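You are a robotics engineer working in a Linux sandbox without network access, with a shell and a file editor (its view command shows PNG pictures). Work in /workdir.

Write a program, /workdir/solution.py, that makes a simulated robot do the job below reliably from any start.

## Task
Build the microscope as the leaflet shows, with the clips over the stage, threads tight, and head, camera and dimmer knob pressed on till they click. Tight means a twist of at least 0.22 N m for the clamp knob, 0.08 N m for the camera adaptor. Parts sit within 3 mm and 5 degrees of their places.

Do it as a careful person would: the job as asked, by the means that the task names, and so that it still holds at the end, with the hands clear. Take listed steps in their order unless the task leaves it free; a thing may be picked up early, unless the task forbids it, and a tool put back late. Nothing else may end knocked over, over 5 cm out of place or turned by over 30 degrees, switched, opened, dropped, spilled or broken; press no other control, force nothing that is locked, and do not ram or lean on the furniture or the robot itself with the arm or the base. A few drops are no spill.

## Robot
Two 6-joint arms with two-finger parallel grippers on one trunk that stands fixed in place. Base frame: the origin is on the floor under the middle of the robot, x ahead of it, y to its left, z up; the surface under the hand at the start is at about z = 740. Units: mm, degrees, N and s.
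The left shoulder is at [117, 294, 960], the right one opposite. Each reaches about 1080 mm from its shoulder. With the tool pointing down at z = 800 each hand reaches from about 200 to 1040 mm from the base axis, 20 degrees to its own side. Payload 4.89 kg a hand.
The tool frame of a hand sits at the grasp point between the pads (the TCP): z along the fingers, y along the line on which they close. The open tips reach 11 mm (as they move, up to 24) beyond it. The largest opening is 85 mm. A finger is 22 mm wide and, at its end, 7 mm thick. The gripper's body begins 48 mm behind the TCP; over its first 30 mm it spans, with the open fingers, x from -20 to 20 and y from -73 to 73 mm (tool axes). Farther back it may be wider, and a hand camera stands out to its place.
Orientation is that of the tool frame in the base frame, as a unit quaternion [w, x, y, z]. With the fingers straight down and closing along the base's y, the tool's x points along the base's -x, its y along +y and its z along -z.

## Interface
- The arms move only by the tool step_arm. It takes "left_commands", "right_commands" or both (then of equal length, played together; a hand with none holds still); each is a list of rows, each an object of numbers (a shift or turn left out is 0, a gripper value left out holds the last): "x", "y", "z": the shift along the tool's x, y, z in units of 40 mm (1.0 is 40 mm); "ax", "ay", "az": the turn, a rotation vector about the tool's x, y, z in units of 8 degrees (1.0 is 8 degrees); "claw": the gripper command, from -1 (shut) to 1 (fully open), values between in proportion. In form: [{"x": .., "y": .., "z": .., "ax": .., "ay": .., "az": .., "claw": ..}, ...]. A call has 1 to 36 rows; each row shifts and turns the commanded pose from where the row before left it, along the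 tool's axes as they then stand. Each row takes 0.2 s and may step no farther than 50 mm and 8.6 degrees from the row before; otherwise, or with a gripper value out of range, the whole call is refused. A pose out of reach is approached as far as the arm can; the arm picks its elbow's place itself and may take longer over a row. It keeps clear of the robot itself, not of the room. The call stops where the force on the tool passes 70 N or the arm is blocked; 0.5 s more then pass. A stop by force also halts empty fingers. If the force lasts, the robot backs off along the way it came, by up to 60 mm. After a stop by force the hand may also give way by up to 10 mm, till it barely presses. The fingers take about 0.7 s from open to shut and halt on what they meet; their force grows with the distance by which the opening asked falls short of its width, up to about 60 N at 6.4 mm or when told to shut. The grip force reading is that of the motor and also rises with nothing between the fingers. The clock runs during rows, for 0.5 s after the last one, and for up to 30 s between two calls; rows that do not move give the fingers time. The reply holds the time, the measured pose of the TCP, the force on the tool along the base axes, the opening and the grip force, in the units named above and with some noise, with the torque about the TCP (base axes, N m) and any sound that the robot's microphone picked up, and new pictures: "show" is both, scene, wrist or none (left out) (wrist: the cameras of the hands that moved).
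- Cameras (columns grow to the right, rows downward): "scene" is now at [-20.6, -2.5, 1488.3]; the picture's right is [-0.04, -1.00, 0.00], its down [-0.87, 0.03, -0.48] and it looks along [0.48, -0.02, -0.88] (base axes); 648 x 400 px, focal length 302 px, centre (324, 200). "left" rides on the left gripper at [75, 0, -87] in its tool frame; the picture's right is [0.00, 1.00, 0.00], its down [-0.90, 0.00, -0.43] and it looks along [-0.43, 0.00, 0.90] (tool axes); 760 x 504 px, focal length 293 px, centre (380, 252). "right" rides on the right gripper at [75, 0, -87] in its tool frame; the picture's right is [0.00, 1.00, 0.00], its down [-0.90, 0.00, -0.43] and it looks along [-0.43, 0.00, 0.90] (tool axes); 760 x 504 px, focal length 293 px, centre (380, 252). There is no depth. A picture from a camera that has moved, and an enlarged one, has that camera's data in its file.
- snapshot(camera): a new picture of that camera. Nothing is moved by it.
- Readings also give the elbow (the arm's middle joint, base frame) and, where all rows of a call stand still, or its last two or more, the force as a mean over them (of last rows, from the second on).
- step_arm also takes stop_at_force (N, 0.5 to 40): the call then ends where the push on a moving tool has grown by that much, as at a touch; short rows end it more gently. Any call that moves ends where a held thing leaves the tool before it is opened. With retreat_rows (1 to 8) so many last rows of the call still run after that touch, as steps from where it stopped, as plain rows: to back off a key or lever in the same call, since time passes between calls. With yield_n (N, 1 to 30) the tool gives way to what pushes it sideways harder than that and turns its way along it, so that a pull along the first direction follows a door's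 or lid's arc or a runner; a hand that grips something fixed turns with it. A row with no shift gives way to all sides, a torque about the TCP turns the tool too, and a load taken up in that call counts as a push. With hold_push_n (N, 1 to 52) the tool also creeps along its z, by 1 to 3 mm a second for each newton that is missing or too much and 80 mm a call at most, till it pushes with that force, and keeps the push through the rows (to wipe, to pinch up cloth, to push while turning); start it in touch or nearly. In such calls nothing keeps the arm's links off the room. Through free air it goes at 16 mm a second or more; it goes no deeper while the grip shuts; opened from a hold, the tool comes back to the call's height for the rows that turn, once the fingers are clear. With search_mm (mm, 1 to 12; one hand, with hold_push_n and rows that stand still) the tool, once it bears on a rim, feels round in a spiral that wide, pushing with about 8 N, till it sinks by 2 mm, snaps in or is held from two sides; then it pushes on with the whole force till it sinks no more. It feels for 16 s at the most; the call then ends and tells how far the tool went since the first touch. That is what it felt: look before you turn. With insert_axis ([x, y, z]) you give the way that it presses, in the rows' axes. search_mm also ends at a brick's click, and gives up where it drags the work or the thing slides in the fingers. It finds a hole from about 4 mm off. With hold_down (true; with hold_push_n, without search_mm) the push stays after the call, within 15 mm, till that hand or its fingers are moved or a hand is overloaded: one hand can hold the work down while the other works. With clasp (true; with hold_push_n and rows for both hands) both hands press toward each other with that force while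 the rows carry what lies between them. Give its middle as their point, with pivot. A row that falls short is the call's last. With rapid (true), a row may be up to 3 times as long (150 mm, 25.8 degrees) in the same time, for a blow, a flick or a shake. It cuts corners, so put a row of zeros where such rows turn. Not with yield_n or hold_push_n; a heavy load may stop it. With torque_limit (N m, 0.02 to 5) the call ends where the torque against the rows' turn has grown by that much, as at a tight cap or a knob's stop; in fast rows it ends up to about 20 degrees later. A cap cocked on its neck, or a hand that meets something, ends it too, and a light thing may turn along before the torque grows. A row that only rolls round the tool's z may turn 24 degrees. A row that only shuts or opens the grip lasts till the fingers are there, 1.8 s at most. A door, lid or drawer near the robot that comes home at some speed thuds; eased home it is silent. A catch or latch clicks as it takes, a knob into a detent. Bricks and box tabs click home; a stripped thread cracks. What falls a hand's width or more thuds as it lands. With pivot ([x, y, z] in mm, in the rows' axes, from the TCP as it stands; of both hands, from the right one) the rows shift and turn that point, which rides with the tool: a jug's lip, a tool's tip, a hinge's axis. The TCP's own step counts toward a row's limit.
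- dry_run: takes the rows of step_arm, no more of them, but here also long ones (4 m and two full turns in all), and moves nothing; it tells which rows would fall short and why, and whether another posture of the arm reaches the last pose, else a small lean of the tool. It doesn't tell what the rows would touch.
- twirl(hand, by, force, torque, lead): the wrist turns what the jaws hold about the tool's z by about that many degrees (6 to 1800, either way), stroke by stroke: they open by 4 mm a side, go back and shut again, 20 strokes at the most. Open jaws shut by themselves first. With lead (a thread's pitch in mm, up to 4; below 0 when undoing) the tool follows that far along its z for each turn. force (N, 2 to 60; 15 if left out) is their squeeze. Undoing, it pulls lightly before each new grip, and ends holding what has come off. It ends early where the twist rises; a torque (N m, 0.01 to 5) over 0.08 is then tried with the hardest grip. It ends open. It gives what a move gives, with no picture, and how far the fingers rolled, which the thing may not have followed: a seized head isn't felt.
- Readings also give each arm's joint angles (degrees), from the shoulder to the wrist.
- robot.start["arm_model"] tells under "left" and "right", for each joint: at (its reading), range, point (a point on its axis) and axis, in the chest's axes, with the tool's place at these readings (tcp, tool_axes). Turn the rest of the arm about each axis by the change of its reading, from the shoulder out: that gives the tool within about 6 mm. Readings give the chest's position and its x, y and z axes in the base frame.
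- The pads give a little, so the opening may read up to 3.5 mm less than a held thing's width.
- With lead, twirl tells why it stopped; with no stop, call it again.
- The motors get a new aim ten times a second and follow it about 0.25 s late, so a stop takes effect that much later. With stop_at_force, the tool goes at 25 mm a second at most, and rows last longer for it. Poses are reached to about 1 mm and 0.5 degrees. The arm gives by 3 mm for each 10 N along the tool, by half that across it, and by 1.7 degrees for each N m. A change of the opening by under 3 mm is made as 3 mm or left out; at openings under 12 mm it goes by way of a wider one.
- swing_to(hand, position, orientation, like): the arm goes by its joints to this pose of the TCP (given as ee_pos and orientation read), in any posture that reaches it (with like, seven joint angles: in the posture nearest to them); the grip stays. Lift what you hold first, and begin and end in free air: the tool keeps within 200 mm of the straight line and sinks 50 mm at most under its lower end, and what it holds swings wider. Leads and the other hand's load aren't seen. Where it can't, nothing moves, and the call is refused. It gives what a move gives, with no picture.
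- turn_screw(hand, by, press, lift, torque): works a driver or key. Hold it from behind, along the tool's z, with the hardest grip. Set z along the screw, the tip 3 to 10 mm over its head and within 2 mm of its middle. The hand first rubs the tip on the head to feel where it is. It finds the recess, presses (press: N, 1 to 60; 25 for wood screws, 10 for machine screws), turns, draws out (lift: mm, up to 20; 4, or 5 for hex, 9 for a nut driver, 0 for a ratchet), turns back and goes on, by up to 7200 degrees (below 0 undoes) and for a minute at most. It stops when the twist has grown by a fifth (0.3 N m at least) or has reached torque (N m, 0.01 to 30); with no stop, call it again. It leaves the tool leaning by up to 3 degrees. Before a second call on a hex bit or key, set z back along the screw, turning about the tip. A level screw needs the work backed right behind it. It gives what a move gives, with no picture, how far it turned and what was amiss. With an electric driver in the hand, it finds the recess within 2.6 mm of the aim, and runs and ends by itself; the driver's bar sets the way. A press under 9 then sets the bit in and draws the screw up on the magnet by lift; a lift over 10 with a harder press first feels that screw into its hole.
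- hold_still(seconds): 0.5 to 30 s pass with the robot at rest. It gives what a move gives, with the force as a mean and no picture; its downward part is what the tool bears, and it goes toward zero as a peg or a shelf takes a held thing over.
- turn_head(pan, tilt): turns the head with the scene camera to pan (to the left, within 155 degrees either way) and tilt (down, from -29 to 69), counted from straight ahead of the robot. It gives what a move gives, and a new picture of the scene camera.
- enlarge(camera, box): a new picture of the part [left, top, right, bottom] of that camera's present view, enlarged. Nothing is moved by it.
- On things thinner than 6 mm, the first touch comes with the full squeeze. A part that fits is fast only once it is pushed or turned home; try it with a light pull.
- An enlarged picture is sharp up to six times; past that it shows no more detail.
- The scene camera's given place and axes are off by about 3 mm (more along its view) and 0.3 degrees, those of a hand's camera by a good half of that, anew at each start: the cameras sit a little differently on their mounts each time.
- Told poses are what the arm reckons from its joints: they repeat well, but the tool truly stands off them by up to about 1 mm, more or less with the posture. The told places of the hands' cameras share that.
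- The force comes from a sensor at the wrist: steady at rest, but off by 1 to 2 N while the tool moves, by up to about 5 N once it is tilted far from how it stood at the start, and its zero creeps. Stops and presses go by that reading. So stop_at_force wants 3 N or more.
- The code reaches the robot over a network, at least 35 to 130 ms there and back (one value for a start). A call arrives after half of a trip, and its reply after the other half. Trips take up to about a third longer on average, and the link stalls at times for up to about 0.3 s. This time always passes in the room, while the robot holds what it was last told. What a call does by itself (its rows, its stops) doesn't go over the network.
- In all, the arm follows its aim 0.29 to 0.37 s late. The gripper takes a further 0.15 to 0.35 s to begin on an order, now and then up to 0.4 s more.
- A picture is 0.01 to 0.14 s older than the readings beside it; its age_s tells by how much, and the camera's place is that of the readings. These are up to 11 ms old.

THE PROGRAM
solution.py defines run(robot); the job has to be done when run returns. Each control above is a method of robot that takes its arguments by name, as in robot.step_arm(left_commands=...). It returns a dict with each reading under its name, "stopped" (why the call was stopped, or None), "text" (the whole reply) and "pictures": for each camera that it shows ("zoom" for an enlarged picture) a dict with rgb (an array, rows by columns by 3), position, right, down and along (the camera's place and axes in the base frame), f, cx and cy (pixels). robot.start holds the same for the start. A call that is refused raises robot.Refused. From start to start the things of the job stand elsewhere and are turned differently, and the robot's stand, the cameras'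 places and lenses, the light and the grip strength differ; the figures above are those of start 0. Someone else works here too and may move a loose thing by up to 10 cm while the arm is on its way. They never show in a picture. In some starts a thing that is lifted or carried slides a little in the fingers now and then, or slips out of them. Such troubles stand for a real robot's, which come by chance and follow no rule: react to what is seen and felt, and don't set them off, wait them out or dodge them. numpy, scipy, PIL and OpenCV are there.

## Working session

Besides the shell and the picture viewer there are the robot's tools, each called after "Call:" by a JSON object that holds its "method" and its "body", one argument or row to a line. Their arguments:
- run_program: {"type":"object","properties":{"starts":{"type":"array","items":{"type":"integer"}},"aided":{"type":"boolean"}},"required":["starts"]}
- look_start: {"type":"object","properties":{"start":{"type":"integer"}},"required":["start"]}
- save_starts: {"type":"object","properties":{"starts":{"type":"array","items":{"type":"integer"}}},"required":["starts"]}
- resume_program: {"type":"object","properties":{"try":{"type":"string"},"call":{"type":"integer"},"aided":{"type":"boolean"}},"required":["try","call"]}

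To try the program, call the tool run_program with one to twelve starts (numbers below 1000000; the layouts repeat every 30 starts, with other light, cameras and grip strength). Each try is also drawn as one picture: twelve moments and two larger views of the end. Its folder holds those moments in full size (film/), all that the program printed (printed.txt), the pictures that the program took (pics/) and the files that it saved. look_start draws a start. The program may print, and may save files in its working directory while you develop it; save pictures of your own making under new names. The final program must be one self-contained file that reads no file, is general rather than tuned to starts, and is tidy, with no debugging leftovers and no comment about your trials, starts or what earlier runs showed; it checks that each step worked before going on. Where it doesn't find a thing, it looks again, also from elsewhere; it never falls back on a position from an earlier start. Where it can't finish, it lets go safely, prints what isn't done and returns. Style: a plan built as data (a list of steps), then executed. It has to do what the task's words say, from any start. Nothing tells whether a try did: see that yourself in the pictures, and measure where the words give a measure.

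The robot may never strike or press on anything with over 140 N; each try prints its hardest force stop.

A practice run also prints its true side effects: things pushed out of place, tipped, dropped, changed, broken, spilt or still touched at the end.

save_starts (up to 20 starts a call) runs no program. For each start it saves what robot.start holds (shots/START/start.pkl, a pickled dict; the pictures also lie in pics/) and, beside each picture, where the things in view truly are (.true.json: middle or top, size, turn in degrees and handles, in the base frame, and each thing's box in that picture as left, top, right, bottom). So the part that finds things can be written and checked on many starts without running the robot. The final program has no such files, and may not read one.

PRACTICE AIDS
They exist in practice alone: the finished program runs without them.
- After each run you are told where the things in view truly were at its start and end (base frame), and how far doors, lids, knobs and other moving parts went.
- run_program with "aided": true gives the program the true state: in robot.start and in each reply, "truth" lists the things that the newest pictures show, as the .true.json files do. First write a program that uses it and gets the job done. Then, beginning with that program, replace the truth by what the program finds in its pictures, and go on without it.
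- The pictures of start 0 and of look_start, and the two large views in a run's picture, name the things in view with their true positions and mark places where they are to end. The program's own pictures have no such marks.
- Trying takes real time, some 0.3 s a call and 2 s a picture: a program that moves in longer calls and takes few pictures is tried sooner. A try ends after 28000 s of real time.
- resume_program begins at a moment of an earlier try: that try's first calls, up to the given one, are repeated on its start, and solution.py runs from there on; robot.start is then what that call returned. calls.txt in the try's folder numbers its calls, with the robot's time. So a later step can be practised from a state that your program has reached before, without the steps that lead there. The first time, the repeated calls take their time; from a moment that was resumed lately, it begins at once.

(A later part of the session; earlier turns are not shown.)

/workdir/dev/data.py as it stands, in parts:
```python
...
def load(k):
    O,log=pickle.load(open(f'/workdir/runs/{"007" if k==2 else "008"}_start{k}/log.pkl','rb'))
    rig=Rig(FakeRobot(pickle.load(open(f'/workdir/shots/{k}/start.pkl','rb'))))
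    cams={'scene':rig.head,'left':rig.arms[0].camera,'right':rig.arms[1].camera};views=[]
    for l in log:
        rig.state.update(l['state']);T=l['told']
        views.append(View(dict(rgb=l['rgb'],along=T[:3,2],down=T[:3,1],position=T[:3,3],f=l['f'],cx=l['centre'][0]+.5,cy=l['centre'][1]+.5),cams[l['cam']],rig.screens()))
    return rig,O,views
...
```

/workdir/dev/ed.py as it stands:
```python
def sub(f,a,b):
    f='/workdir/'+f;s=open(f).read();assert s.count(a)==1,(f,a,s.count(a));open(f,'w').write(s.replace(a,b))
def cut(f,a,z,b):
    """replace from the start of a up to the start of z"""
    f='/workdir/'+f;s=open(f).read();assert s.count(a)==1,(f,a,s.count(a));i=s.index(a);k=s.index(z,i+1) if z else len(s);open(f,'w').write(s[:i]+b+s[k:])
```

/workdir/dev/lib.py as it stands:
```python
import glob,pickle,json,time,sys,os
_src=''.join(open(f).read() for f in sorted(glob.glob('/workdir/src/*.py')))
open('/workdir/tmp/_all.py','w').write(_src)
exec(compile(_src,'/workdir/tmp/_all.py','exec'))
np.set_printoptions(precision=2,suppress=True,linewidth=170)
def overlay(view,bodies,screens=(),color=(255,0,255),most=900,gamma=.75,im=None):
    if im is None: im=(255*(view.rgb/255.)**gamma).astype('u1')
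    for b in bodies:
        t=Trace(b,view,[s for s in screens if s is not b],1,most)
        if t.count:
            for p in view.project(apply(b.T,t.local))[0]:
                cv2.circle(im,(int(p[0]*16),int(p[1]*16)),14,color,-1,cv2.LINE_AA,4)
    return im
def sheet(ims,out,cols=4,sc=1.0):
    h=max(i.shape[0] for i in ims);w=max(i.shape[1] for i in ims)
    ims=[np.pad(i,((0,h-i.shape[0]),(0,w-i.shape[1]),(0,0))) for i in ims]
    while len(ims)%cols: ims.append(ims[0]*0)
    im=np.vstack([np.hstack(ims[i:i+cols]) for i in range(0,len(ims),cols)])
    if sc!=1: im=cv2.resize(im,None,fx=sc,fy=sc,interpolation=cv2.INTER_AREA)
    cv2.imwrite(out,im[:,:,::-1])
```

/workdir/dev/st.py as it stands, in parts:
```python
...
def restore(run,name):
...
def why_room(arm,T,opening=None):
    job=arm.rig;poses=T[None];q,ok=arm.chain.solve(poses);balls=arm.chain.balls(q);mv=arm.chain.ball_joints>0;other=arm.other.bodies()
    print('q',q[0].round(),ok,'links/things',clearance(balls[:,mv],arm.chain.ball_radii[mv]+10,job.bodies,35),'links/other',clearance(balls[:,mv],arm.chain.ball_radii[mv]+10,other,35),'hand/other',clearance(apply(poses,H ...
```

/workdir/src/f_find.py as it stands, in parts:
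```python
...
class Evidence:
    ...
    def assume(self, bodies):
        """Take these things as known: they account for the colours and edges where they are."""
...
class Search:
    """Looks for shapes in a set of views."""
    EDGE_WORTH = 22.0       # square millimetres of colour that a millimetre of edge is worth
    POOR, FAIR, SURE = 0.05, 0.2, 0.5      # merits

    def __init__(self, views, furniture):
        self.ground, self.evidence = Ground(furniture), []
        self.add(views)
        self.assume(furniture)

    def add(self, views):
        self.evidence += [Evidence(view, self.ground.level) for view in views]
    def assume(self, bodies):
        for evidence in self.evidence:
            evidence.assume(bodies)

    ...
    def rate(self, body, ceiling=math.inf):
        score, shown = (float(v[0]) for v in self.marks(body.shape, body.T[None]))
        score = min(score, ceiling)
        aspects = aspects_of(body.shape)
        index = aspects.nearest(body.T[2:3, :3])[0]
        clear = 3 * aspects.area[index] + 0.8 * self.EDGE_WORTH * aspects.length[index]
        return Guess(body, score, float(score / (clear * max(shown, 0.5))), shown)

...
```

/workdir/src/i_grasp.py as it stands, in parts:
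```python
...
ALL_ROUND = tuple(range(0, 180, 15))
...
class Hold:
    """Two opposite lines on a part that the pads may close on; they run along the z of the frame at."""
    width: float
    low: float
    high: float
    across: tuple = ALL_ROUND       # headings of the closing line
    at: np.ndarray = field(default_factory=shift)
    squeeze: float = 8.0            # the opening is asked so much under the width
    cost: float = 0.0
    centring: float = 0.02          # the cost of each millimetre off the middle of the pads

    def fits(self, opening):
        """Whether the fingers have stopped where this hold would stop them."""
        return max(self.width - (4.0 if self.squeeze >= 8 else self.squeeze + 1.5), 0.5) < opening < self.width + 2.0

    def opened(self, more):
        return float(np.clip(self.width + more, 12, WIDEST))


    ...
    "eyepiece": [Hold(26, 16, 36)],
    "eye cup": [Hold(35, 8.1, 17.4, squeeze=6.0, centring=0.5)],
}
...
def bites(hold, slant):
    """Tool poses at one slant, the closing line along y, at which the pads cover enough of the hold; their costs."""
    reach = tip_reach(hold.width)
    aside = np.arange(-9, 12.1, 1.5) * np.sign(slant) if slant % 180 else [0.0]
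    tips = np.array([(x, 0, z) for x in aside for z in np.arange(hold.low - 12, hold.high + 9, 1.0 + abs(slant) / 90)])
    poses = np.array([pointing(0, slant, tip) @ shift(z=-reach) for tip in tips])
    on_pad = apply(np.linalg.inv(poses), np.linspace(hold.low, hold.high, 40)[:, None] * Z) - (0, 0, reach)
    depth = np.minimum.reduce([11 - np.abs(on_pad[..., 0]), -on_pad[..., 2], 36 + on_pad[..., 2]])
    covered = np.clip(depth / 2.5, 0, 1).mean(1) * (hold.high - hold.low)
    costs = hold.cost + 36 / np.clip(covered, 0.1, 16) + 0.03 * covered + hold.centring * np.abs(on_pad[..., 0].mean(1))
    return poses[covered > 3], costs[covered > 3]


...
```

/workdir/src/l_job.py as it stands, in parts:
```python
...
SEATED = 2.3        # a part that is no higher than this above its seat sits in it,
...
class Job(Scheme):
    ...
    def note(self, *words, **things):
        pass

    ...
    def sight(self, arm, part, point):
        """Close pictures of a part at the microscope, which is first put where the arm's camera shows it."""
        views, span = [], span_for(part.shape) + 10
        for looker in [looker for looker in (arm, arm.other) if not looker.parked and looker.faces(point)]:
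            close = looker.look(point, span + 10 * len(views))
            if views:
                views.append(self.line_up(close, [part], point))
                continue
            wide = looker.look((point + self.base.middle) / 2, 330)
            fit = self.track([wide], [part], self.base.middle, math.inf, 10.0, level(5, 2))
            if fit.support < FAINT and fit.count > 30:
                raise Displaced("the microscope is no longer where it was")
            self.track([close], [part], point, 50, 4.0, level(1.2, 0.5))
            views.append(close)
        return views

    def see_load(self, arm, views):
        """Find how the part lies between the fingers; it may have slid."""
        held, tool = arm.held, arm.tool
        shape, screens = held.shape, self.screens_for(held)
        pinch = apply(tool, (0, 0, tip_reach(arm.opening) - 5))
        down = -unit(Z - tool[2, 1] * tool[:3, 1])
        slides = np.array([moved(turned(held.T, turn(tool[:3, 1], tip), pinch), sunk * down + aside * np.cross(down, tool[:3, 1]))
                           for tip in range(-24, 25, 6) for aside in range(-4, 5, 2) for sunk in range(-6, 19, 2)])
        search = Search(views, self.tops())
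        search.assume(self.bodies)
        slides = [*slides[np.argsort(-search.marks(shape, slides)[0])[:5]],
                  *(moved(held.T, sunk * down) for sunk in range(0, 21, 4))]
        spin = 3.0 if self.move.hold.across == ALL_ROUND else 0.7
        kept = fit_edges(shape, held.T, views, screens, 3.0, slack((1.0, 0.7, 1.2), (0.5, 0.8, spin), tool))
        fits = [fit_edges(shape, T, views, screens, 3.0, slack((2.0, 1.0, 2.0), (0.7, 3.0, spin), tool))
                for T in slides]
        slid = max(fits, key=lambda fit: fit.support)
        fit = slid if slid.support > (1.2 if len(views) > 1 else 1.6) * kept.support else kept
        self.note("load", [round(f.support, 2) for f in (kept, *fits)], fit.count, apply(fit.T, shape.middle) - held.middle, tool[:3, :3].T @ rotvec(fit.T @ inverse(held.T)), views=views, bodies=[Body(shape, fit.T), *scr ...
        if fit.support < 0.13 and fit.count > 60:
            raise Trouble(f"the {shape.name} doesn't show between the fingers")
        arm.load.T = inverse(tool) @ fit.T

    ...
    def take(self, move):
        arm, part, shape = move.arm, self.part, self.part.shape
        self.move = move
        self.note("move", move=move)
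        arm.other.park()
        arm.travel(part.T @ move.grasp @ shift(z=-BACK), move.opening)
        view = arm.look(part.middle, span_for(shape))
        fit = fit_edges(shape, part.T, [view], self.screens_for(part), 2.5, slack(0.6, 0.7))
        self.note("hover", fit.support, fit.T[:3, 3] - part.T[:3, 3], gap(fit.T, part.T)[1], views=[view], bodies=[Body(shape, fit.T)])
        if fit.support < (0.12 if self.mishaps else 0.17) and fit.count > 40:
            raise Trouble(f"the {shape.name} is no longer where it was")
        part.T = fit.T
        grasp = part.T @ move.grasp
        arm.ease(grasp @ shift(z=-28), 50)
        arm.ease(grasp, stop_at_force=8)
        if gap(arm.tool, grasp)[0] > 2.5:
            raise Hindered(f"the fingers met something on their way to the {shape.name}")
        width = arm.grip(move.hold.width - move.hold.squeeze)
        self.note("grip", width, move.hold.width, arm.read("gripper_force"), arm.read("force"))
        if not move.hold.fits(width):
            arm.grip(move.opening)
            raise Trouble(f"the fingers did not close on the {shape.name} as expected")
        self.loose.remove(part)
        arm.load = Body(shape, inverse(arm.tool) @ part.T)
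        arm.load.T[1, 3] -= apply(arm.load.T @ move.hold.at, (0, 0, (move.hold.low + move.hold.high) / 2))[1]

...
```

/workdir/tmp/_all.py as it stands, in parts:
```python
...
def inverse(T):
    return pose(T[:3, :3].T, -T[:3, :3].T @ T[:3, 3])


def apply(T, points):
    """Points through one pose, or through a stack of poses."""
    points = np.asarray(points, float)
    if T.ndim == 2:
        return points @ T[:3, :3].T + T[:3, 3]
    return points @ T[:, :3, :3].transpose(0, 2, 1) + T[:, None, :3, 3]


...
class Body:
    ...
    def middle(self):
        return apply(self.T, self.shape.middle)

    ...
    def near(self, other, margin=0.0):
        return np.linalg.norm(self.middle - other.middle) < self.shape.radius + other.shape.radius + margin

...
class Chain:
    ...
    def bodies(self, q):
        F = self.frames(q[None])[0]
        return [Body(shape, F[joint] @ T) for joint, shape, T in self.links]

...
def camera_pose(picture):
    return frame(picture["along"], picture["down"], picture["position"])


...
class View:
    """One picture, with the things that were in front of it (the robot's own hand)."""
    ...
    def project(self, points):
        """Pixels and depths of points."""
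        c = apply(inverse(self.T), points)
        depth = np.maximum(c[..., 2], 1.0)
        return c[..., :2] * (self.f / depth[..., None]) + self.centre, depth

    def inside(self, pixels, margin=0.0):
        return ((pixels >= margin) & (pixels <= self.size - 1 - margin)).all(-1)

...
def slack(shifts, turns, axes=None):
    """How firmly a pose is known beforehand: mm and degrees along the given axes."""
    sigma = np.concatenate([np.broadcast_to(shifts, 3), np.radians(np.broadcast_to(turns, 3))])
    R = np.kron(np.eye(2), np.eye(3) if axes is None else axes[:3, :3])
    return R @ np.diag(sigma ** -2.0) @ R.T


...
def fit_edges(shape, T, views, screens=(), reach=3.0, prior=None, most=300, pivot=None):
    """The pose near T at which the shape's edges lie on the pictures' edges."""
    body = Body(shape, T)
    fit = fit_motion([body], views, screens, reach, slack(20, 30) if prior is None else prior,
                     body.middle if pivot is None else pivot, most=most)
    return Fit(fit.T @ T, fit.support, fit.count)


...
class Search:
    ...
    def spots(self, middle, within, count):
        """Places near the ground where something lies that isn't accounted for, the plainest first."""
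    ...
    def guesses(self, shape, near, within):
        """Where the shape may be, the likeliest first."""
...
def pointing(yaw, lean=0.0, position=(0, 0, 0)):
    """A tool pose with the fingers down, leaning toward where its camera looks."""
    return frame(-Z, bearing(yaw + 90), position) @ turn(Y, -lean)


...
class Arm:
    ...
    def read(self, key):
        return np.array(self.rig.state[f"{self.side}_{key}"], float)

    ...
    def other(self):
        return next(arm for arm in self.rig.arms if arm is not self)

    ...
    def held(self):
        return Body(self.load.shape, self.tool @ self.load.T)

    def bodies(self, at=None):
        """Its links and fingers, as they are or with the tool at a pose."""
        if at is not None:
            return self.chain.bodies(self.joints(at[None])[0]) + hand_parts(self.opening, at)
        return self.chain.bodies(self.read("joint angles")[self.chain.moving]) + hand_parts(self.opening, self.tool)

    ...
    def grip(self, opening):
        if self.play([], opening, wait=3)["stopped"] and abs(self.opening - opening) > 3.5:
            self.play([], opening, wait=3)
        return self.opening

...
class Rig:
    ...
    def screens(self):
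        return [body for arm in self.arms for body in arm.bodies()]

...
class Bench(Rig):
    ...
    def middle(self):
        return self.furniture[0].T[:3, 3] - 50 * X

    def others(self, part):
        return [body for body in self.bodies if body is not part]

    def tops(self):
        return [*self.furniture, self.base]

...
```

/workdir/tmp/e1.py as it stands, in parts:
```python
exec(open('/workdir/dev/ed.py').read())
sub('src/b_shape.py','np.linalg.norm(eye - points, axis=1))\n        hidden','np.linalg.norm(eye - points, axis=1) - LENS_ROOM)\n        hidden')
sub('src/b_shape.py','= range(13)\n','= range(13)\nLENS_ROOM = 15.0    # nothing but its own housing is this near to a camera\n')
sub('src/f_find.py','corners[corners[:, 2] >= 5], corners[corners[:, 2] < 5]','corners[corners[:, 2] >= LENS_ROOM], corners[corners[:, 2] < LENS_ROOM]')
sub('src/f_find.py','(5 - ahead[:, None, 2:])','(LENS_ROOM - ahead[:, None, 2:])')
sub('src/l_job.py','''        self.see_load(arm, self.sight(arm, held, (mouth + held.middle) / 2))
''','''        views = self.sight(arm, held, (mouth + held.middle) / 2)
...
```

```bash
cd /workdir && cat > /tmp/e.py <<'E'
exec(open('/workdir/dev/ed.py').read())
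f='src/i_grasp.py'
cut(f,'''    squeeze: float = 8.0''','''    def opened''','''    soft: bool = False              # it gives in the grip, so it is taken gently and in the middle of the pads
    cost: float = 0.0

    @property
    def closed(self):
        return self.width - (6.0 if self.soft else 8.0)

    def fits(self, opening):
        """Whether the fingers have stopped where this hold would stop them."""
        return max(self.width - (7.5 if self.soft else 4.0), 0.5) < opening < self.width + 2.0

''')
sub(f,'squeeze=6.0, centring=0.5)','soft=True)')
sub(f,'''    costs = hold.cost + 36 / np.clip(covered, 0.1, 16) + 0.03 * covered + hold.centring * np.abs(on_pad[..., 0].mean(1))
''','''    off_centre = np.abs(on_pad[..., 0].mean(1)) * (0.5 if hold.soft else 0.02)
    costs = hold.cost + 36 / np.clip(covered, 0.1, 16) + 0.03 * covered + off_centre
''')
f='src/l_job.py'
sub(f,'arm.grip(move.hold.width - move.hold.squeeze)','arm.grip(move.hold.closed)')
cut(f,'''        spin = 3.0 if self.move.hold.across''','''        slid = max(fits''','''        hold = self.move.hold
        spin = 3.0 if hold.across == ALL_ROUND else 0.7
        shifts = np.array((0.4, 0.03, 1.2) if hold.soft else (1.0, 0.7, 1.2))     # squashed, it shows no true outline
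        kept = fit_edges(shape, held.T, views, screens, 3.0, slack(shifts, (0.5, 0.8, spin), tool))
        fits = [fit_edges(shape, T, views, screens, 3.0, slack(1.7 * shifts, (0.7, 3.0, spin), tool)) for T in slides]
''')
sub(f,'if fit.support < 0.13 and fit.count > 60:','if fit.support < (0.1 if hold.soft else 0.13) and fit.count > 60:')
sub(f,'''            else:
                continue
            return apply(part.T, joint)[2] - pivot[2]
''','''            else:
                continue
            search = Search(views, self.tops())
            search.assume(self.others(part))
            height = apply(part.T, joint)[2] - pivot[2]
            self.note("colours", search.rate(part).merit, height)
            if height > -SEATED and search.rate(part).merit > Search.BELIED:
                return height
''')
f='src/f_find.py'
sub(f,'POOR, FAIR, SURE = 0.05, 0.2, 0.5      # merits','BELIED, POOR, FAIR, SURE = -0.2, 0.05, 0.2, 0.5      # merits')
E
python /tmp/e.py; cat src/d_arm.py; cat > dev/t2.py <<'E'
exec(open('/workdir/dev/st.py').read())
job=restore('016_start10','t01');step=job.todo[0];part=[b for b in job.loose if b.shape is step.shape][0]
print(part.middle,part.T[:3,2],job.furniture[0].bounds,[(b.shape.name,b.middle.round()) for b in job.bodies if b.near(part,80)])
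for arm in job.arms:
  arm.other.aim=arm.other.parking
  for yaw in (0,90,180,270):
    for lean in (-30,0,30):
        T=pointing(yaw,lean,part.middle+5*Z);print(arm.side,yaw,lean,end=' ');why_room(arm,T,30)
E
OMP_NUM_THREADS=1 python dev/t2.py | cut -c1-200; W=640 C=2 python dev/v.py 016_start10 1
```

```text
# ---------------------------------------------------------------------------
# The gripper, in its tool frame
# ---------------------------------------------------------------------------

WIDEST = 85.0
LENS = frame((-0.4304, 0, 0.9026), (-0.9026, 0, -0.4304), (75, 0, -87))
FINGER = Shape("finger", [block((22, 37.5), -6.4, 0, OTHER, 4, at=shift(z=-18.75) @ SIDEWAYS),
                          block((15, 7), -44, -5.5, OTHER, at=shift(y=9.6)),
                          block((30, 31), -58, -42, OTHER, 1, at=shift(y=17))], spacing=3)
INNER_LINK = Shape("inner link", [block((39, 13), -3, 60, OTHER)], spacing=6)
OUTER_LINK = Shape("outer link", [block((30, 16), -7, 60, OTHER)], spacing=6)
PALM = Shape("palm", [block((40, 54), -80, -48, OTHER, 2), block((62, 90), -104, -72, OTHER, 20),
                      disc(39, -145, -95, OTHER), block((28, 42), -126, -77, OTHER, 2, at=shift(-44)),
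                      block((32, 32), -30, -4, OTHER, 2, at=LENS),
                      block((14, 20), 0, 50, OTHER, at=frame((0.9, 0, 0.43), Y, (35, 0, -126)))], spacing=8)
STAND = Shape("stand", [block((330, 1100), -223, -163, OTHER), block((200, 200), -163, 640, OTHER, at=shift(-150))],
              spacing=50)
HAND_BALLS = np.array([(0, 0, -105, 50), (0, 35, -50, 40), (0, -35, -50, 40), (0, 0, 0, 45), (78, 0, -98, 26)], float)


def tip_reach(opening):
    """How far beyond the TCP the finger tips are."""
    return math.sqrt(57.5 ** 2 - (opening / 2 - 5.7) ** 2) - 33.0


def hand_parts(opening, tool=np.eye(4)):
    half, tip = opening / 2, tip_reach(opening)
    swing = math.radians(40) - math.asin((half - 5.7) / 57.5)
    knuckle = np.array([0, 30.6 + 37 * math.cos(swing - 0.2), -83.5 + 37 * math.sin(swing - 0.2)])
    root = np.array([0, 13.2, -77.5])
    side = [(FINGER, shift(0, half, tip)),
            (INNER_LINK, frame((0, half + 7.5, tip - 44.5) - root, Y, root)),
            (OUTER_LINK, frame((0, half + 25.5, tip - 51) - knuckle, Y, knuckle))]
    return [Body(shape, tool @ mirror @ T) for shape, T in side for mirror in (np.eye(4), turn(Z, 180))] + [
        Body(PALM, tool)]


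@cache
def hand_skin(opening):
    """Points on the gripper, and how far clear of things each is to stay."""
    parts = hand_parts(opening)
    return (np.concatenate([part.skin for part in parts]),
            np.concatenate([np.full(len(part.shape.skin), 0.0 if part.shape is FINGER else 3.0) for part in parts]))


# ---------------------------------------------------------------------------
# An arm's joints and links
# ---------------------------------------------------------------------------

class Chain:
    """The six joints of an arm, from the robot's own account of them."""
    FOLDED = 146.0      # the elbow's angle beyond which the arm comes too near itself

    def __init__(self, model, chest):
        self.moving = [i for i, axis in enumerate(model["axis"]) if any(axis)]
        self.rest, self.limits = (np.array(model[key], float)[self.moving] for key in ("at", "range"))
        self.limits[2, 1] = self.FOLDED
        self.limits[4] = 20, 160
        self.points = p = apply(chest, np.array(model["point"])[self.moving])
        self.axes = a = unit(np.array(model["axis"])[self.moving] @ chest[:3, :3].T)
        self.tool = chest @ frame(model["tool_axes"][2], model["tool_axes"][1], model["tcp"])
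        inward, down = unit(p[1] - p[0]), self.tool[:3, 2]
        elbow = p[2] + ((p[1] - p[2]) @ inward) * inward
        wrist = p[5] - 100 * down
        links = [(0, p[0] - 165 * Z, p[0] + 65 * Z, 62), (0, p[0], p[1] + 70 * inward, 62),
                 (1, p[1], elbow, 56), (1, p[2] - 55 * inward, elbow + 70 * inward, 62),
                 (2, p[2], p[3], 42), (2, p[3] - 62 * inward, p[3] + 70 * inward, 42),
                 (3, p[4] - 55 * unit(wrist - p[4]), wrist, 42), (4, wrist - 55 * down, p[5], 42)]
        self.links = [(joint, Shape("link", [disc(r, 0, np.linalg.norm(end - start), OTHER, 8)], spacing=25),
                       moved(align(Z, end - start), start)) for joint, start, end, r in links]
        balls = []
        for joint, start, end, r in links:
            inset = 0.5 * r * unit(end - start)
            count = math.ceil(np.linalg.norm(end - start) / r) + 1
            balls += [(joint, *centre, r + 3) for centre in np.linspace(start + inset, end - inset, count)]
        balls = np.array(balls)
        self.ball_joints, self.ball_centres, self.ball_radii = balls[:, 0].astype(int), balls[:, 1:4], balls[:, 4]

    def frames(self, q):
        """For each set of joint angles, how each link has moved from the rest posture."""
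        F = np.zeros((len(q), 6, 4, 4))
        turns = Rotation.from_rotvec(((q - self.rest)[..., None] * self.axes).reshape(-1, 3), degrees=True)
        F[..., :3, :3] = turns.as_matrix().reshape(-1, 6, 3, 3)
        F[..., :3, 3] = self.points - (F[..., :3, :3] @ self.points[..., None])[..., 0]
        F[..., 3, 3] = 1
        for k in range(1, 6):
            F[:, k] = F[:, k - 1] @ F[:, k]
        return F

    def forward(self, q):
        return self.frames(q)[:, 5] @ self.tool

    def _guess(self, poses):
        q = np.tile([self.rest[0], 10.0, 110.0, 120.0, 90.0, 0.0], (len(poses), 1))
        now, wanted = (apply(T, [[0, 0, -240]])[:, 0] - self.points[0] for T in (self.forward(q), poses))
        swing = np.degrees(np.arctan2(wanted[:, 1], wanted[:, 0]) - np.arctan2(now[:, 1], now[:, 0]))
        q[:, 0] += wrap(swing) * self.axes[0, 2]
        R = self.forward(q)[:, :3, :3].transpose(0, 2, 1) @ poses[:, :3, :3]
        roll = np.degrees(np.arctan2(R[:, 1, 0] - R[:, 0, 1], R[:, 0, 0] + R[:, 1, 1]))
        q[:, 5] = roll * np.sign(self.axes[5] @ self.tool[:3, 2])
        return q

    def solve(self, poses, spare=3.0):
        """Joint angles (elbow up, wrist down) for tool poses, and whether they are within limits."""
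        q = self._guess(poses)
        for _ in range(14):
            F = self.frames(q)
            T = F[:, 5] @ self.tool
            miss = np.concatenate([poses[:, :3, 3] - T[:, :3, 3], 300 * np.radians(
                rotvec(poses[:, :3, :3] @ T[:, :3, :3].transpose(0, 2, 1)))], 1)
            if np.abs(miss).max() < 0.01:
                break
            axes = (F[..., :3, :3] @ self.axes[..., None])[..., 0]
            points = (F[..., :3, :3] @ self.points[..., None])[..., 0] + F[..., :3, 3]
            J = np.concatenate([np.cross(axes, T[:, None, :3, 3] - points), 300 * axes], 2)
            step = np.degrees(np.linalg.solve(J @ J.transpose(0, 2, 1) + 20 * np.eye(6), J @ miss[..., None]))[..., 0]
            q = q + step * np.minimum(1, 25 / (np.abs(step).max(1, keepdims=True) + 1e-9))
        q[:, 5] = wrap(q[:, 5])
        within = ((q > self.limits[:, 0] + spare) & (q < self.limits[:, 1] - spare)).all(1)
        return q, within & (np.abs(miss).max(1) < 0.5)

    def balls(self, q):
        F = self.frames(q)[:, self.ball_joints]
        return (F[..., :3, :3] @ self.ball_centres[..., None])[..., 0] + F[..., :3, 3]

    def self_clearance(self, balls, poses):
        """How far the wrist and the gripper are from the arm's own shoulder, upper arm and forearm."""
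        hand = apply(poses, HAND_BALLS[:, :3])
        joints = self.ball_joints

        def least(centres, radii, others):
            apart = np.linalg.norm(centres[:, :, None] - balls[:, None, others], axis=3)
            return (apart - radii[:, None] - self.ball_radii[others]).min((1, 2))

        return np.minimum(least(hand, HAND_BALLS[:, 3], joints <= 2),
                          least(balls[:, joints >= 3], self.ball_radii[joints >= 3], joints <= 1))

    def bodies(self, q):
        F = self.frames(q[None])[0]
        return [Body(shape, F[joint] @ T) for joint, shape, T in self.links]
[483.04 367.16 767.51] [ 0.91 -0.42  0.04] (array([ 219.38, -240.22,  739.21]), array([771.35, 391.51, 749.73])) [('mat', array([495.,  76., 744.])), ('table', array([610.,  76., 724.])), ('leaflet', 
left 0 -30 q [ -9.  28. 113. 111.  94.  -7.] [ True] links/things [35] links/other [35] hand/other [35] self [69.48] hand [-6.12]
left 0 0 q [-11.  18. 136. 153.  90. -11.] [ True] links/things [35] links/other [35] hand/other [35] self [72.88] hand [-6.]
left 0 30 q [-16.  31. 153. 213.  82. -14.] [False] links/things [35] links/other [35] hand/other [35] self [39.72] hand [-5.76]
left 90 -30 q [-27.  19. 135. 140.  64.  59.] [ True] links/things [35] links/other [35] hand/other [35] self [100.56] hand [-7.02]
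left 90 0 q [-11.  18. 136. 153.  90.  79.] [ True] links/things [35] links/other [35] hand/other [35] self [76.65] hand [-8.82]
left 90 30 q [  5.  25. 131. 153. 120.  96.] [ True] links/things [35] links/other [35] hand/other [35] self [45.56] hand [-9.96]
left 180 -30 q [-16.  31. 153. 213.  82. 166.] [False] links/things [35] links/other [35] hand/other [35] self [39.74] hand [-5.76]
left 180 0 q [-11.  18. 136. 153.  90. 169.] [ True] links/things [35] links/other [35] hand/other [35] self [76.66] hand [-6.]
left 180 30 q [ -9.  28. 113. 111.  94. 173.] [False] links/things [35] links/other [35] hand/other [35] self [72.32] hand [-6.12]
left 270 -30 q [  5.  25. 131. 153. 120. -84.] [ True] links/things [35] links/other [35] hand/other [35] self [40.] hand [-9.96]
left 270 0 q [ -11.   18.  136.  153.   90. -101.] [ True] links/things [35] links/other [35] hand/other [35] self [76.68] hand [-8.82]
left 270 30 q [ -27.   19.  135.  140.   64. -121.] [ True] links/things [35] links/other [35] hand/other [35] self [100.57] hand [-7.02]
right 0 -30 q [47. 80. 13. 72. 68. 43.] [False] links/things [35] links/other [-33] hand/other [-33] self [108.9] hand [-6.12]
right 0 0 q [ 53.  71.  32. 103.  90.  53.] [ True] links/things [35] links/other [-81] hand/other [-38] self [76.73] hand [-6.]
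right 0 30 q [ 60.  66.  51. 133. 116.  56.] [ True] links/things [35] links/other [-76] hand/other [-59] self [50.1] hand [-5.76]
right 90 -30 q [ 57.  80.  12.  67. 106. -29.] [False] links/things [35] links/other [-73] hand/other [-38] self [53.9] hand [-7.02]
right 90 0 q [ 53.  71.  32. 103.  90. -37.] [ True] links/things [35] links/other [-81] hand/other [-38] self [66.06] hand [-8.82]
right 90 30 q [ 48.  60.  66. 149.  70. -38.] [ True] links/things [-13] links/other [-58] hand/other [-47] self [90.36] hand [-9.96]
right 180 -30 q [  60.   66.   51.  133.  116. -124.] [ True] links/things [35] links/other [-76] hand/other [-59] self [50.05] hand [-5.76]
right 180 0 q [  53.   71.   32.  103.   90. -127.] [ True] links/things [35] links/other [-81] hand/other [-38] self [76.69] hand [-6.]
right 180 30 q [  47.   80.   13.   72.   68. -137.] [False] links/things [35] links/other [-33] hand/other [-33] self [108.89] hand [-6.12]
right 270 -30 q [ 48.  60.  66. 149.  70. 142.] [ True] links/things [-14] links/other [-58] hand/other [-47] self [95.08] hand [-9.96]
right 270 0 q [ 53.  71.  32. 103.  90. 143.] [ True] links/things [35] links/other [-81] hand/other [-38] self [76.76] hand [-8.82]
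right 270 30 q [ 57.  80.  12.  67. 106. 151.] [False] links/things [35] links/other [-73] hand/other [-32] self [94.68] hand [-7.02]
```

View /workdir/tmp/a.png

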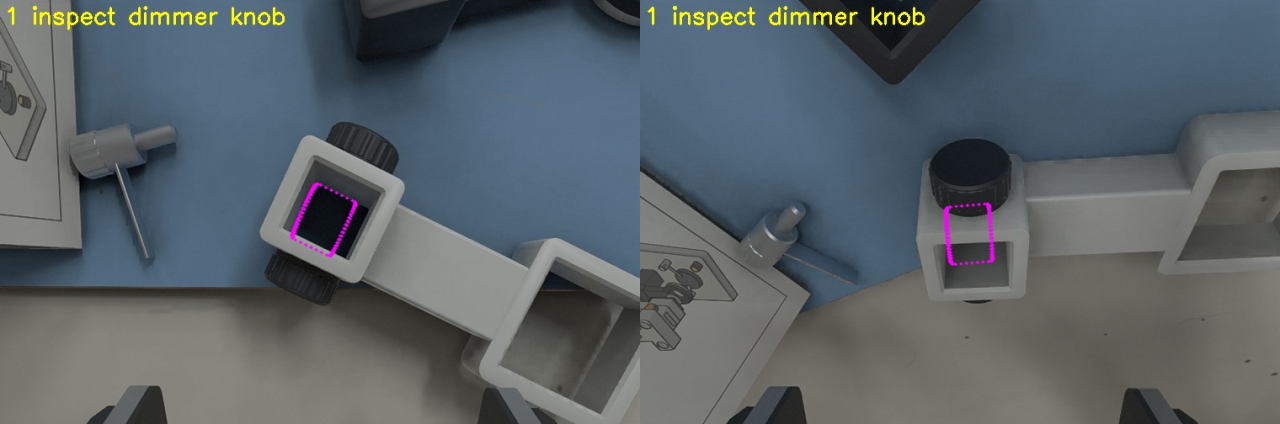

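```bash
cd /workdir && sed -n 1,28p src/c_kit.py; sed -n 85,102p src/c_kit.py; head -12 runs/016_start10/log.txt | cut -c1-260; cat > dev/sv.py <<'E'
exec(open('/workdir/dev/st.py').read())
def survey_views(run,job,first,last):
    cams={c.name:c for c in (job.head,job.arms[0].camera,job.arms[1].camera)};out=[]
    for f in sorted(glob.glob(f'/workdir/runs/{run}/pics/*.json')):
        if f.endswith('true.json'): continue
        k=int(os.path.basename(f)[:3])
        if not first<=k<=last: continue
        d=json.load(open(f));d['rgb']=cv2.imread(f[:-4]+'png')[:,:,::-1];p=np.array(d['position'])
        out.append((os.path.basename(f),d))
    return out
E
cat > dev/t2.py <<'E'
exec(open('/workdir/dev/sv.py').read())
job=restore('016_start10','s00')
for n,d in survey_views('016_start10',job,0,70):
    v=View(d,job.head);px,dep=v.project(np.array([200.,-117,750]));print(n,np.round(d['position']),px.round(),v.inside(px),end=' | ')
E
OMP_NUM_THREADS=1 python dev/t2.py; sed -n 1,70p runs/016_start10/calls.txt | cut -c1-70 | tail -42
```

```text
# ---------------------------------------------------------------------------
# The kit. Each part stands on z = 0 as it does in the finished microscope;
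# x runs from the stage to the column, y to the left.
# ---------------------------------------------------------------------------

SIDEWAYS = turn(X, 90)      # takes a solid's z to -y
DECK = 22.0                 # the top of the base plate
COLUMN = 95.0               # from the optical axis to the column
CLIP_HOLES = ((25.0, 50.0), (25.0, -50.0))
DIMMER_PIN = (-55.0, -50.0)
TUBE_HOLES = ((-16.0, 34.0), (-16.0, -34.0))
PHOTO_PORT = 21.7           # from the optical axis to the head's threaded stud


def sleeve(height, material, x=0.0):
    return block((34, 34), 0, height, material, 2.5, 2, shift(x), hole=22.6, chamfer=1.2)


def rack(name, size, height, radius, depth):
    return Shape(name, [block(size, 0, height, GREY, 3, 1),
                        *(bore(radius, height - depth, height, BLACK, shift(0, y), 0.6) for y in (30, -30))],
                 180, tips=False)


def make_kit():
    shapes = [
        rack("clip rack", (26, 90), 16, 3.35, 15),
        rack("tube rack", (35, 101), 6, 11.5, 4),
        rack("eyepiece rack", (31, 101), 6, 9.5, 4),
        Shape("head rack", [block((48, 48), 0, 12, GREY, 3, 1, hole=31, floor=4)], 90, tips=False),
        Shape("scrap tray", [Solid([(-36.5, 0, RED), (7, 0), (7, 20), (4.5, 20), (4.5, 2), (-36.5, 2)], (41.5, 36.5))],
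              180, spacing=3, tips=False),
        Shape("mat", [block((550, 630), 0, 10, MAT, 2)], 180, spacing=12),
        Shape("table", [block((830, 1360), -30, 0, TABLE)], spacing=40),
        Shape("unseen parts", [block((830, 1360), 0, 90, OTHER)], spacing=200),
        Shape("wall", [block((2000, 200), -700, 700, OTHER, at=shift(y=100))], spacing=400),
        Shape("leaflet", [block((305, 430), -4, 0, OTHER, at=turn(Y, -58) @ shift(152.5)),
                          block((70, 430), 0, 110, OTHER, at=shift(125)),
                          block((260, 432), 0, 3, OTHER, at=shift(128))], spacing=12),
    ]
    return {shape.name: shape for shape in shapes}


KIT = make_kit()
 stock 20 of 20 t 115 [('camera adaptor', 590, -188, 763, 89), ('eye tube', 409, -272, 753, 80), ('stage clip', 310, 283, 755, 78), ('stage clip', 548, 355, 754, 85), ('dimmer knob', 482, 362, 760, 76)] ['scrap tray', 'head rack', 'tube rack', 'eyepiece rack',
== 0 dimmer knob call 67 t 115 real 208
 154s inspect True [483.  367.2 767.5] 87.70 ERR [283.  484.2  17.5] tilt 88 90 [1]
 154s TROUBLE there is no room to take the dimmer knob
 188s inspect True [483.3 367.6 750.5] 80.10 ERR [283.2 484.5   0.5] tilt 80 90 [2]
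 188s TROUBLE there is no room to take the dimmer knob
 226s inspect True [480.  363.9 759.7] 111.40 ERR [280.  480.8   9.8] tilt 111 90 [3]
 226s TROUBLE there is no room to take the dimmer knob
 258s inspect True [483.  360.9 747.7] 85.00 ERR [283.  478.   -2.3] tilt 85 90 [4]
 258s TROUBLE there is no room to take the dimmer knob
 292s inspect True [480.6 364.1 759. ] 105.90 ERR [280.7 481.    9. ] tilt 106 90 [5]
 292s TROUBLE there is no room to take the dimmer knob
000_left.json [ 430.  312. 1093.] [-234. -260.] False | 000_right.json [ 580. -196. 1109.] [ 535. -685.] False | 000_scene.json [ -22.    7. 1488.] [382. 268.] True | 006_scene.json [ -17.   -1. 1492.] [368. 285.] True | 007_zoom.json [ -17.   -1. 1492.] [503. 395.] True | 010_zoom.json [443.  91. 952.] [658. 591.] False | 012_zoom.json [379. 218. 904.] [102. 429.] True | 015_zoom.json [380.  91. 963.] [ -0. 666.] False | 017_zoom.json [ 366.   79. 1003.] [-317. -425.] False | 020_zoom.json [301.  49. 944.] [-1170. -2682.] False | 022_zoom.json [381. -47. 915.] [ 3650. -2746.] False | 027_zoom.json [448.  69. 952.] [818. 511.] False | 029_zoom.json [383. -61. 902.] [ 5206. -3788.] False | 032_zoom.json [384.  65. 963.] [1081. -523.] False | 034_zoom.json [ 366.   78. 1002.] [-322. -427.] False | 037_zoom.json [300. 108. 943.] [-669. -204.] False | 039_zoom.json [383. 207. 914.] [100. 459.] True | 042_scene.json [ -18.   12. 1492.] [390. 292.] True | 043_zoom.json [ -18.   12. 1492.] [265. 312.] True | 044_zoom.json [ -18.   12. 1492.] [801. 403.] False | 045_zoom.json [ -18.   12. 1492.] [250. 600.] False | 046_zoom.json [ -18.   12. 1492.] [786. 691.] False | 048_zoom.json [ 409.  251. 1063.] [155. 568.] False | 051_zoom.json [ 429.  462. 1063.] [174. 696.] False | 053_zoom.json [ 311.  376. 1070.] [-442.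   53.] False | 056_zoom.json [ 257.  176. 1064.] [-158.   17.] False | 058_zoom.json [ 421.  344. 1063.] [ 1720. -2922.] False | 061_zoom.json [ 421.  134. 1063.] [ 988. -624.] False | 065_zoom.json [ 413.  -97. 1064.] [740. 105.] True | 067_zoom.json [ 432. -308. 1063.] [674. 411.] True | 070_zoom.json [ 246. -223. 1063.] [569.  49.] True | 29 58.7 s enlarge
30 62.3 s step_arm
31 62.4 s enlarge
32 67.0 s step_arm
33 68.2 s turn_head
34 68.3 s enlarge
35 68.3 s enlarge
36 68.4 s enlarge
37 68.5 s enlarge
38 71.8 s step_arm
39 71.8 s enlarge
40 74.0 s step_arm
41 74.0 s enlarge
42 77.4 s step_arm
43 77.4 s enlarge
44 79.6 s step_arm
45 79.6 s enlarge
46 83.0 s step_arm
47 83.0 s enlarge
48 85.2 s step_arm
49 85.2 s enlarge
50 88.5 s step_arm
51 91.9 s step_arm
52 91.9 s enlarge
53 94.0 s step_arm
54 94.1 s enlarge
55 97.4 s step_arm
56 97.5 s enlarge
57 99.6 s step_arm
58 99.7 s enlarge
59 103.0 s step_arm
60 103.1 s enlarge
61 105.2 s step_arm
62 105.3 s enlarge
63 107.2 s step_arm
64 107.3 s enlarge
65 111.9 s step_arm
66 112.0 s enlarge
67 114.9 s step_arm
68 150.8 s step_arm
69 150.9 s enlarge
70 154.3 s step_arm
```

```bash
cd /workdir && cat >> dev/sv.py <<'E'
def stock_views(run,job):
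    """The views of the first survey, with their cameras and the hands' fingers as screens."""
    out=[];items=survey_views(run,job,0,200);k=[i for i,(n,d) in enumerate(items) if 'scene' in n][2]
    for n,d in items[k+1:k+19]:
        if 'zoom' not in n: break
        T=camera_pose(d)
        if T[2,3]>1400: out.append(View(d,job.head,[b for a in job.arms for b in a.bodies(a.parking)]));continue
        side=0 if len(out)<10 else 1;arm=job.arms[side];tool=T@inverse(arm.camera.seat)
        out.append(View(d,arm.camera,arm.bodies(tool)+arm.other.bodies(arm.other.parking)))
    return out
E
cat > dev/t2.py <<'E'
exec(open('/workdir/dev/sv.py').read())
job=restore('016_start10','s00');views=stock_views('016_start10',job);print(len(views))
P=np.array([200.,-117,750]);ims=[]
for v in views:
    px=v.project(P)[0]
    if v.inside(px):
        c=px.astype(int);ims.append(cv2.resize(np.pad(v.rgb,((100,100),(100,100),(0,0)))[c[1]+20:c[1]+180,c[0]+20:c[0]+180],(320,320)))
sheet(ims,'tmp/a.png',5)
s=Search(views,job.tops());part=[b for b in job.loose if b.shape.name=='dimmer knob'][0]
s.assume(job.others(part));g=s.rate(part);print('false',g.score,g.merit,g.views)
print([(round(g.score),round(g.merit,2),round(g.views,1),g.body.middle.round()) for g in s.guesses(part.shape,P,25)])
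print(s.spots(job.middle,450,8).round())
print([(b.shape.name,round(g.merit,2),round(g.views,1)) for b in job.loose for _ in [s.assume(job.others(b))] for g in [s.rate(b)]])
E
OMP_NUM_THREADS=1 python dev/t2.py
```

```text
18
false 1350.7691650390625 0.27696748905311563 1.7249999046325684
[(3253, 0.21, 6.0, array([ 201., -117.,  750.])), (1095, 0.07, 6.0, array([ 199., -116.,  748.])), (867, 0.06, 6.0, array([ 199., -117.,  747.])), (640, 0.04, 6.0, array([ 202., -116.,  748.]))]
[[ 349.  -23.  756.]
 [ 484.  364.  756.]
 [ 517.  -53.  756.]
 [ 457.  286.  756.]
 [ 355.  202.  756.]
 [ 226. -197.  756.]
 [ 280. -140.  756.]
 [ 346.  154.  756.]]
[('head', 0.69, 7.8), ('ring light', 0.76, 7.3), ('zoom body', 0.71, 6.6), ('focus arm', 0.77, 3.3), ('camera', 0.85, 7.6), ('long spacer', 1.09, 6.4), ('clamp knob', 0.84, 7.5), ('short spacer', 0.9, 7.4), ('stage plate', 0.6, 6.0), ('column washer', 0.78, 6.0), ('eye cup', 0.66, 6.8), ('eye tube', 0.58, 9.3), ('eyepiece', 0.7, 4.8), ('eye cup', 0.64, 5.3), ('eyepiece', 0.62, 5.6), ('camera adaptor', 0.54, 5.2), ('eye tube', 0.41, 7.3), ('stage clip', 0.34, 6.9), ('stage clip', 0.34, 2.4), ('dimmer knob', 0.28, 1.7)]
```

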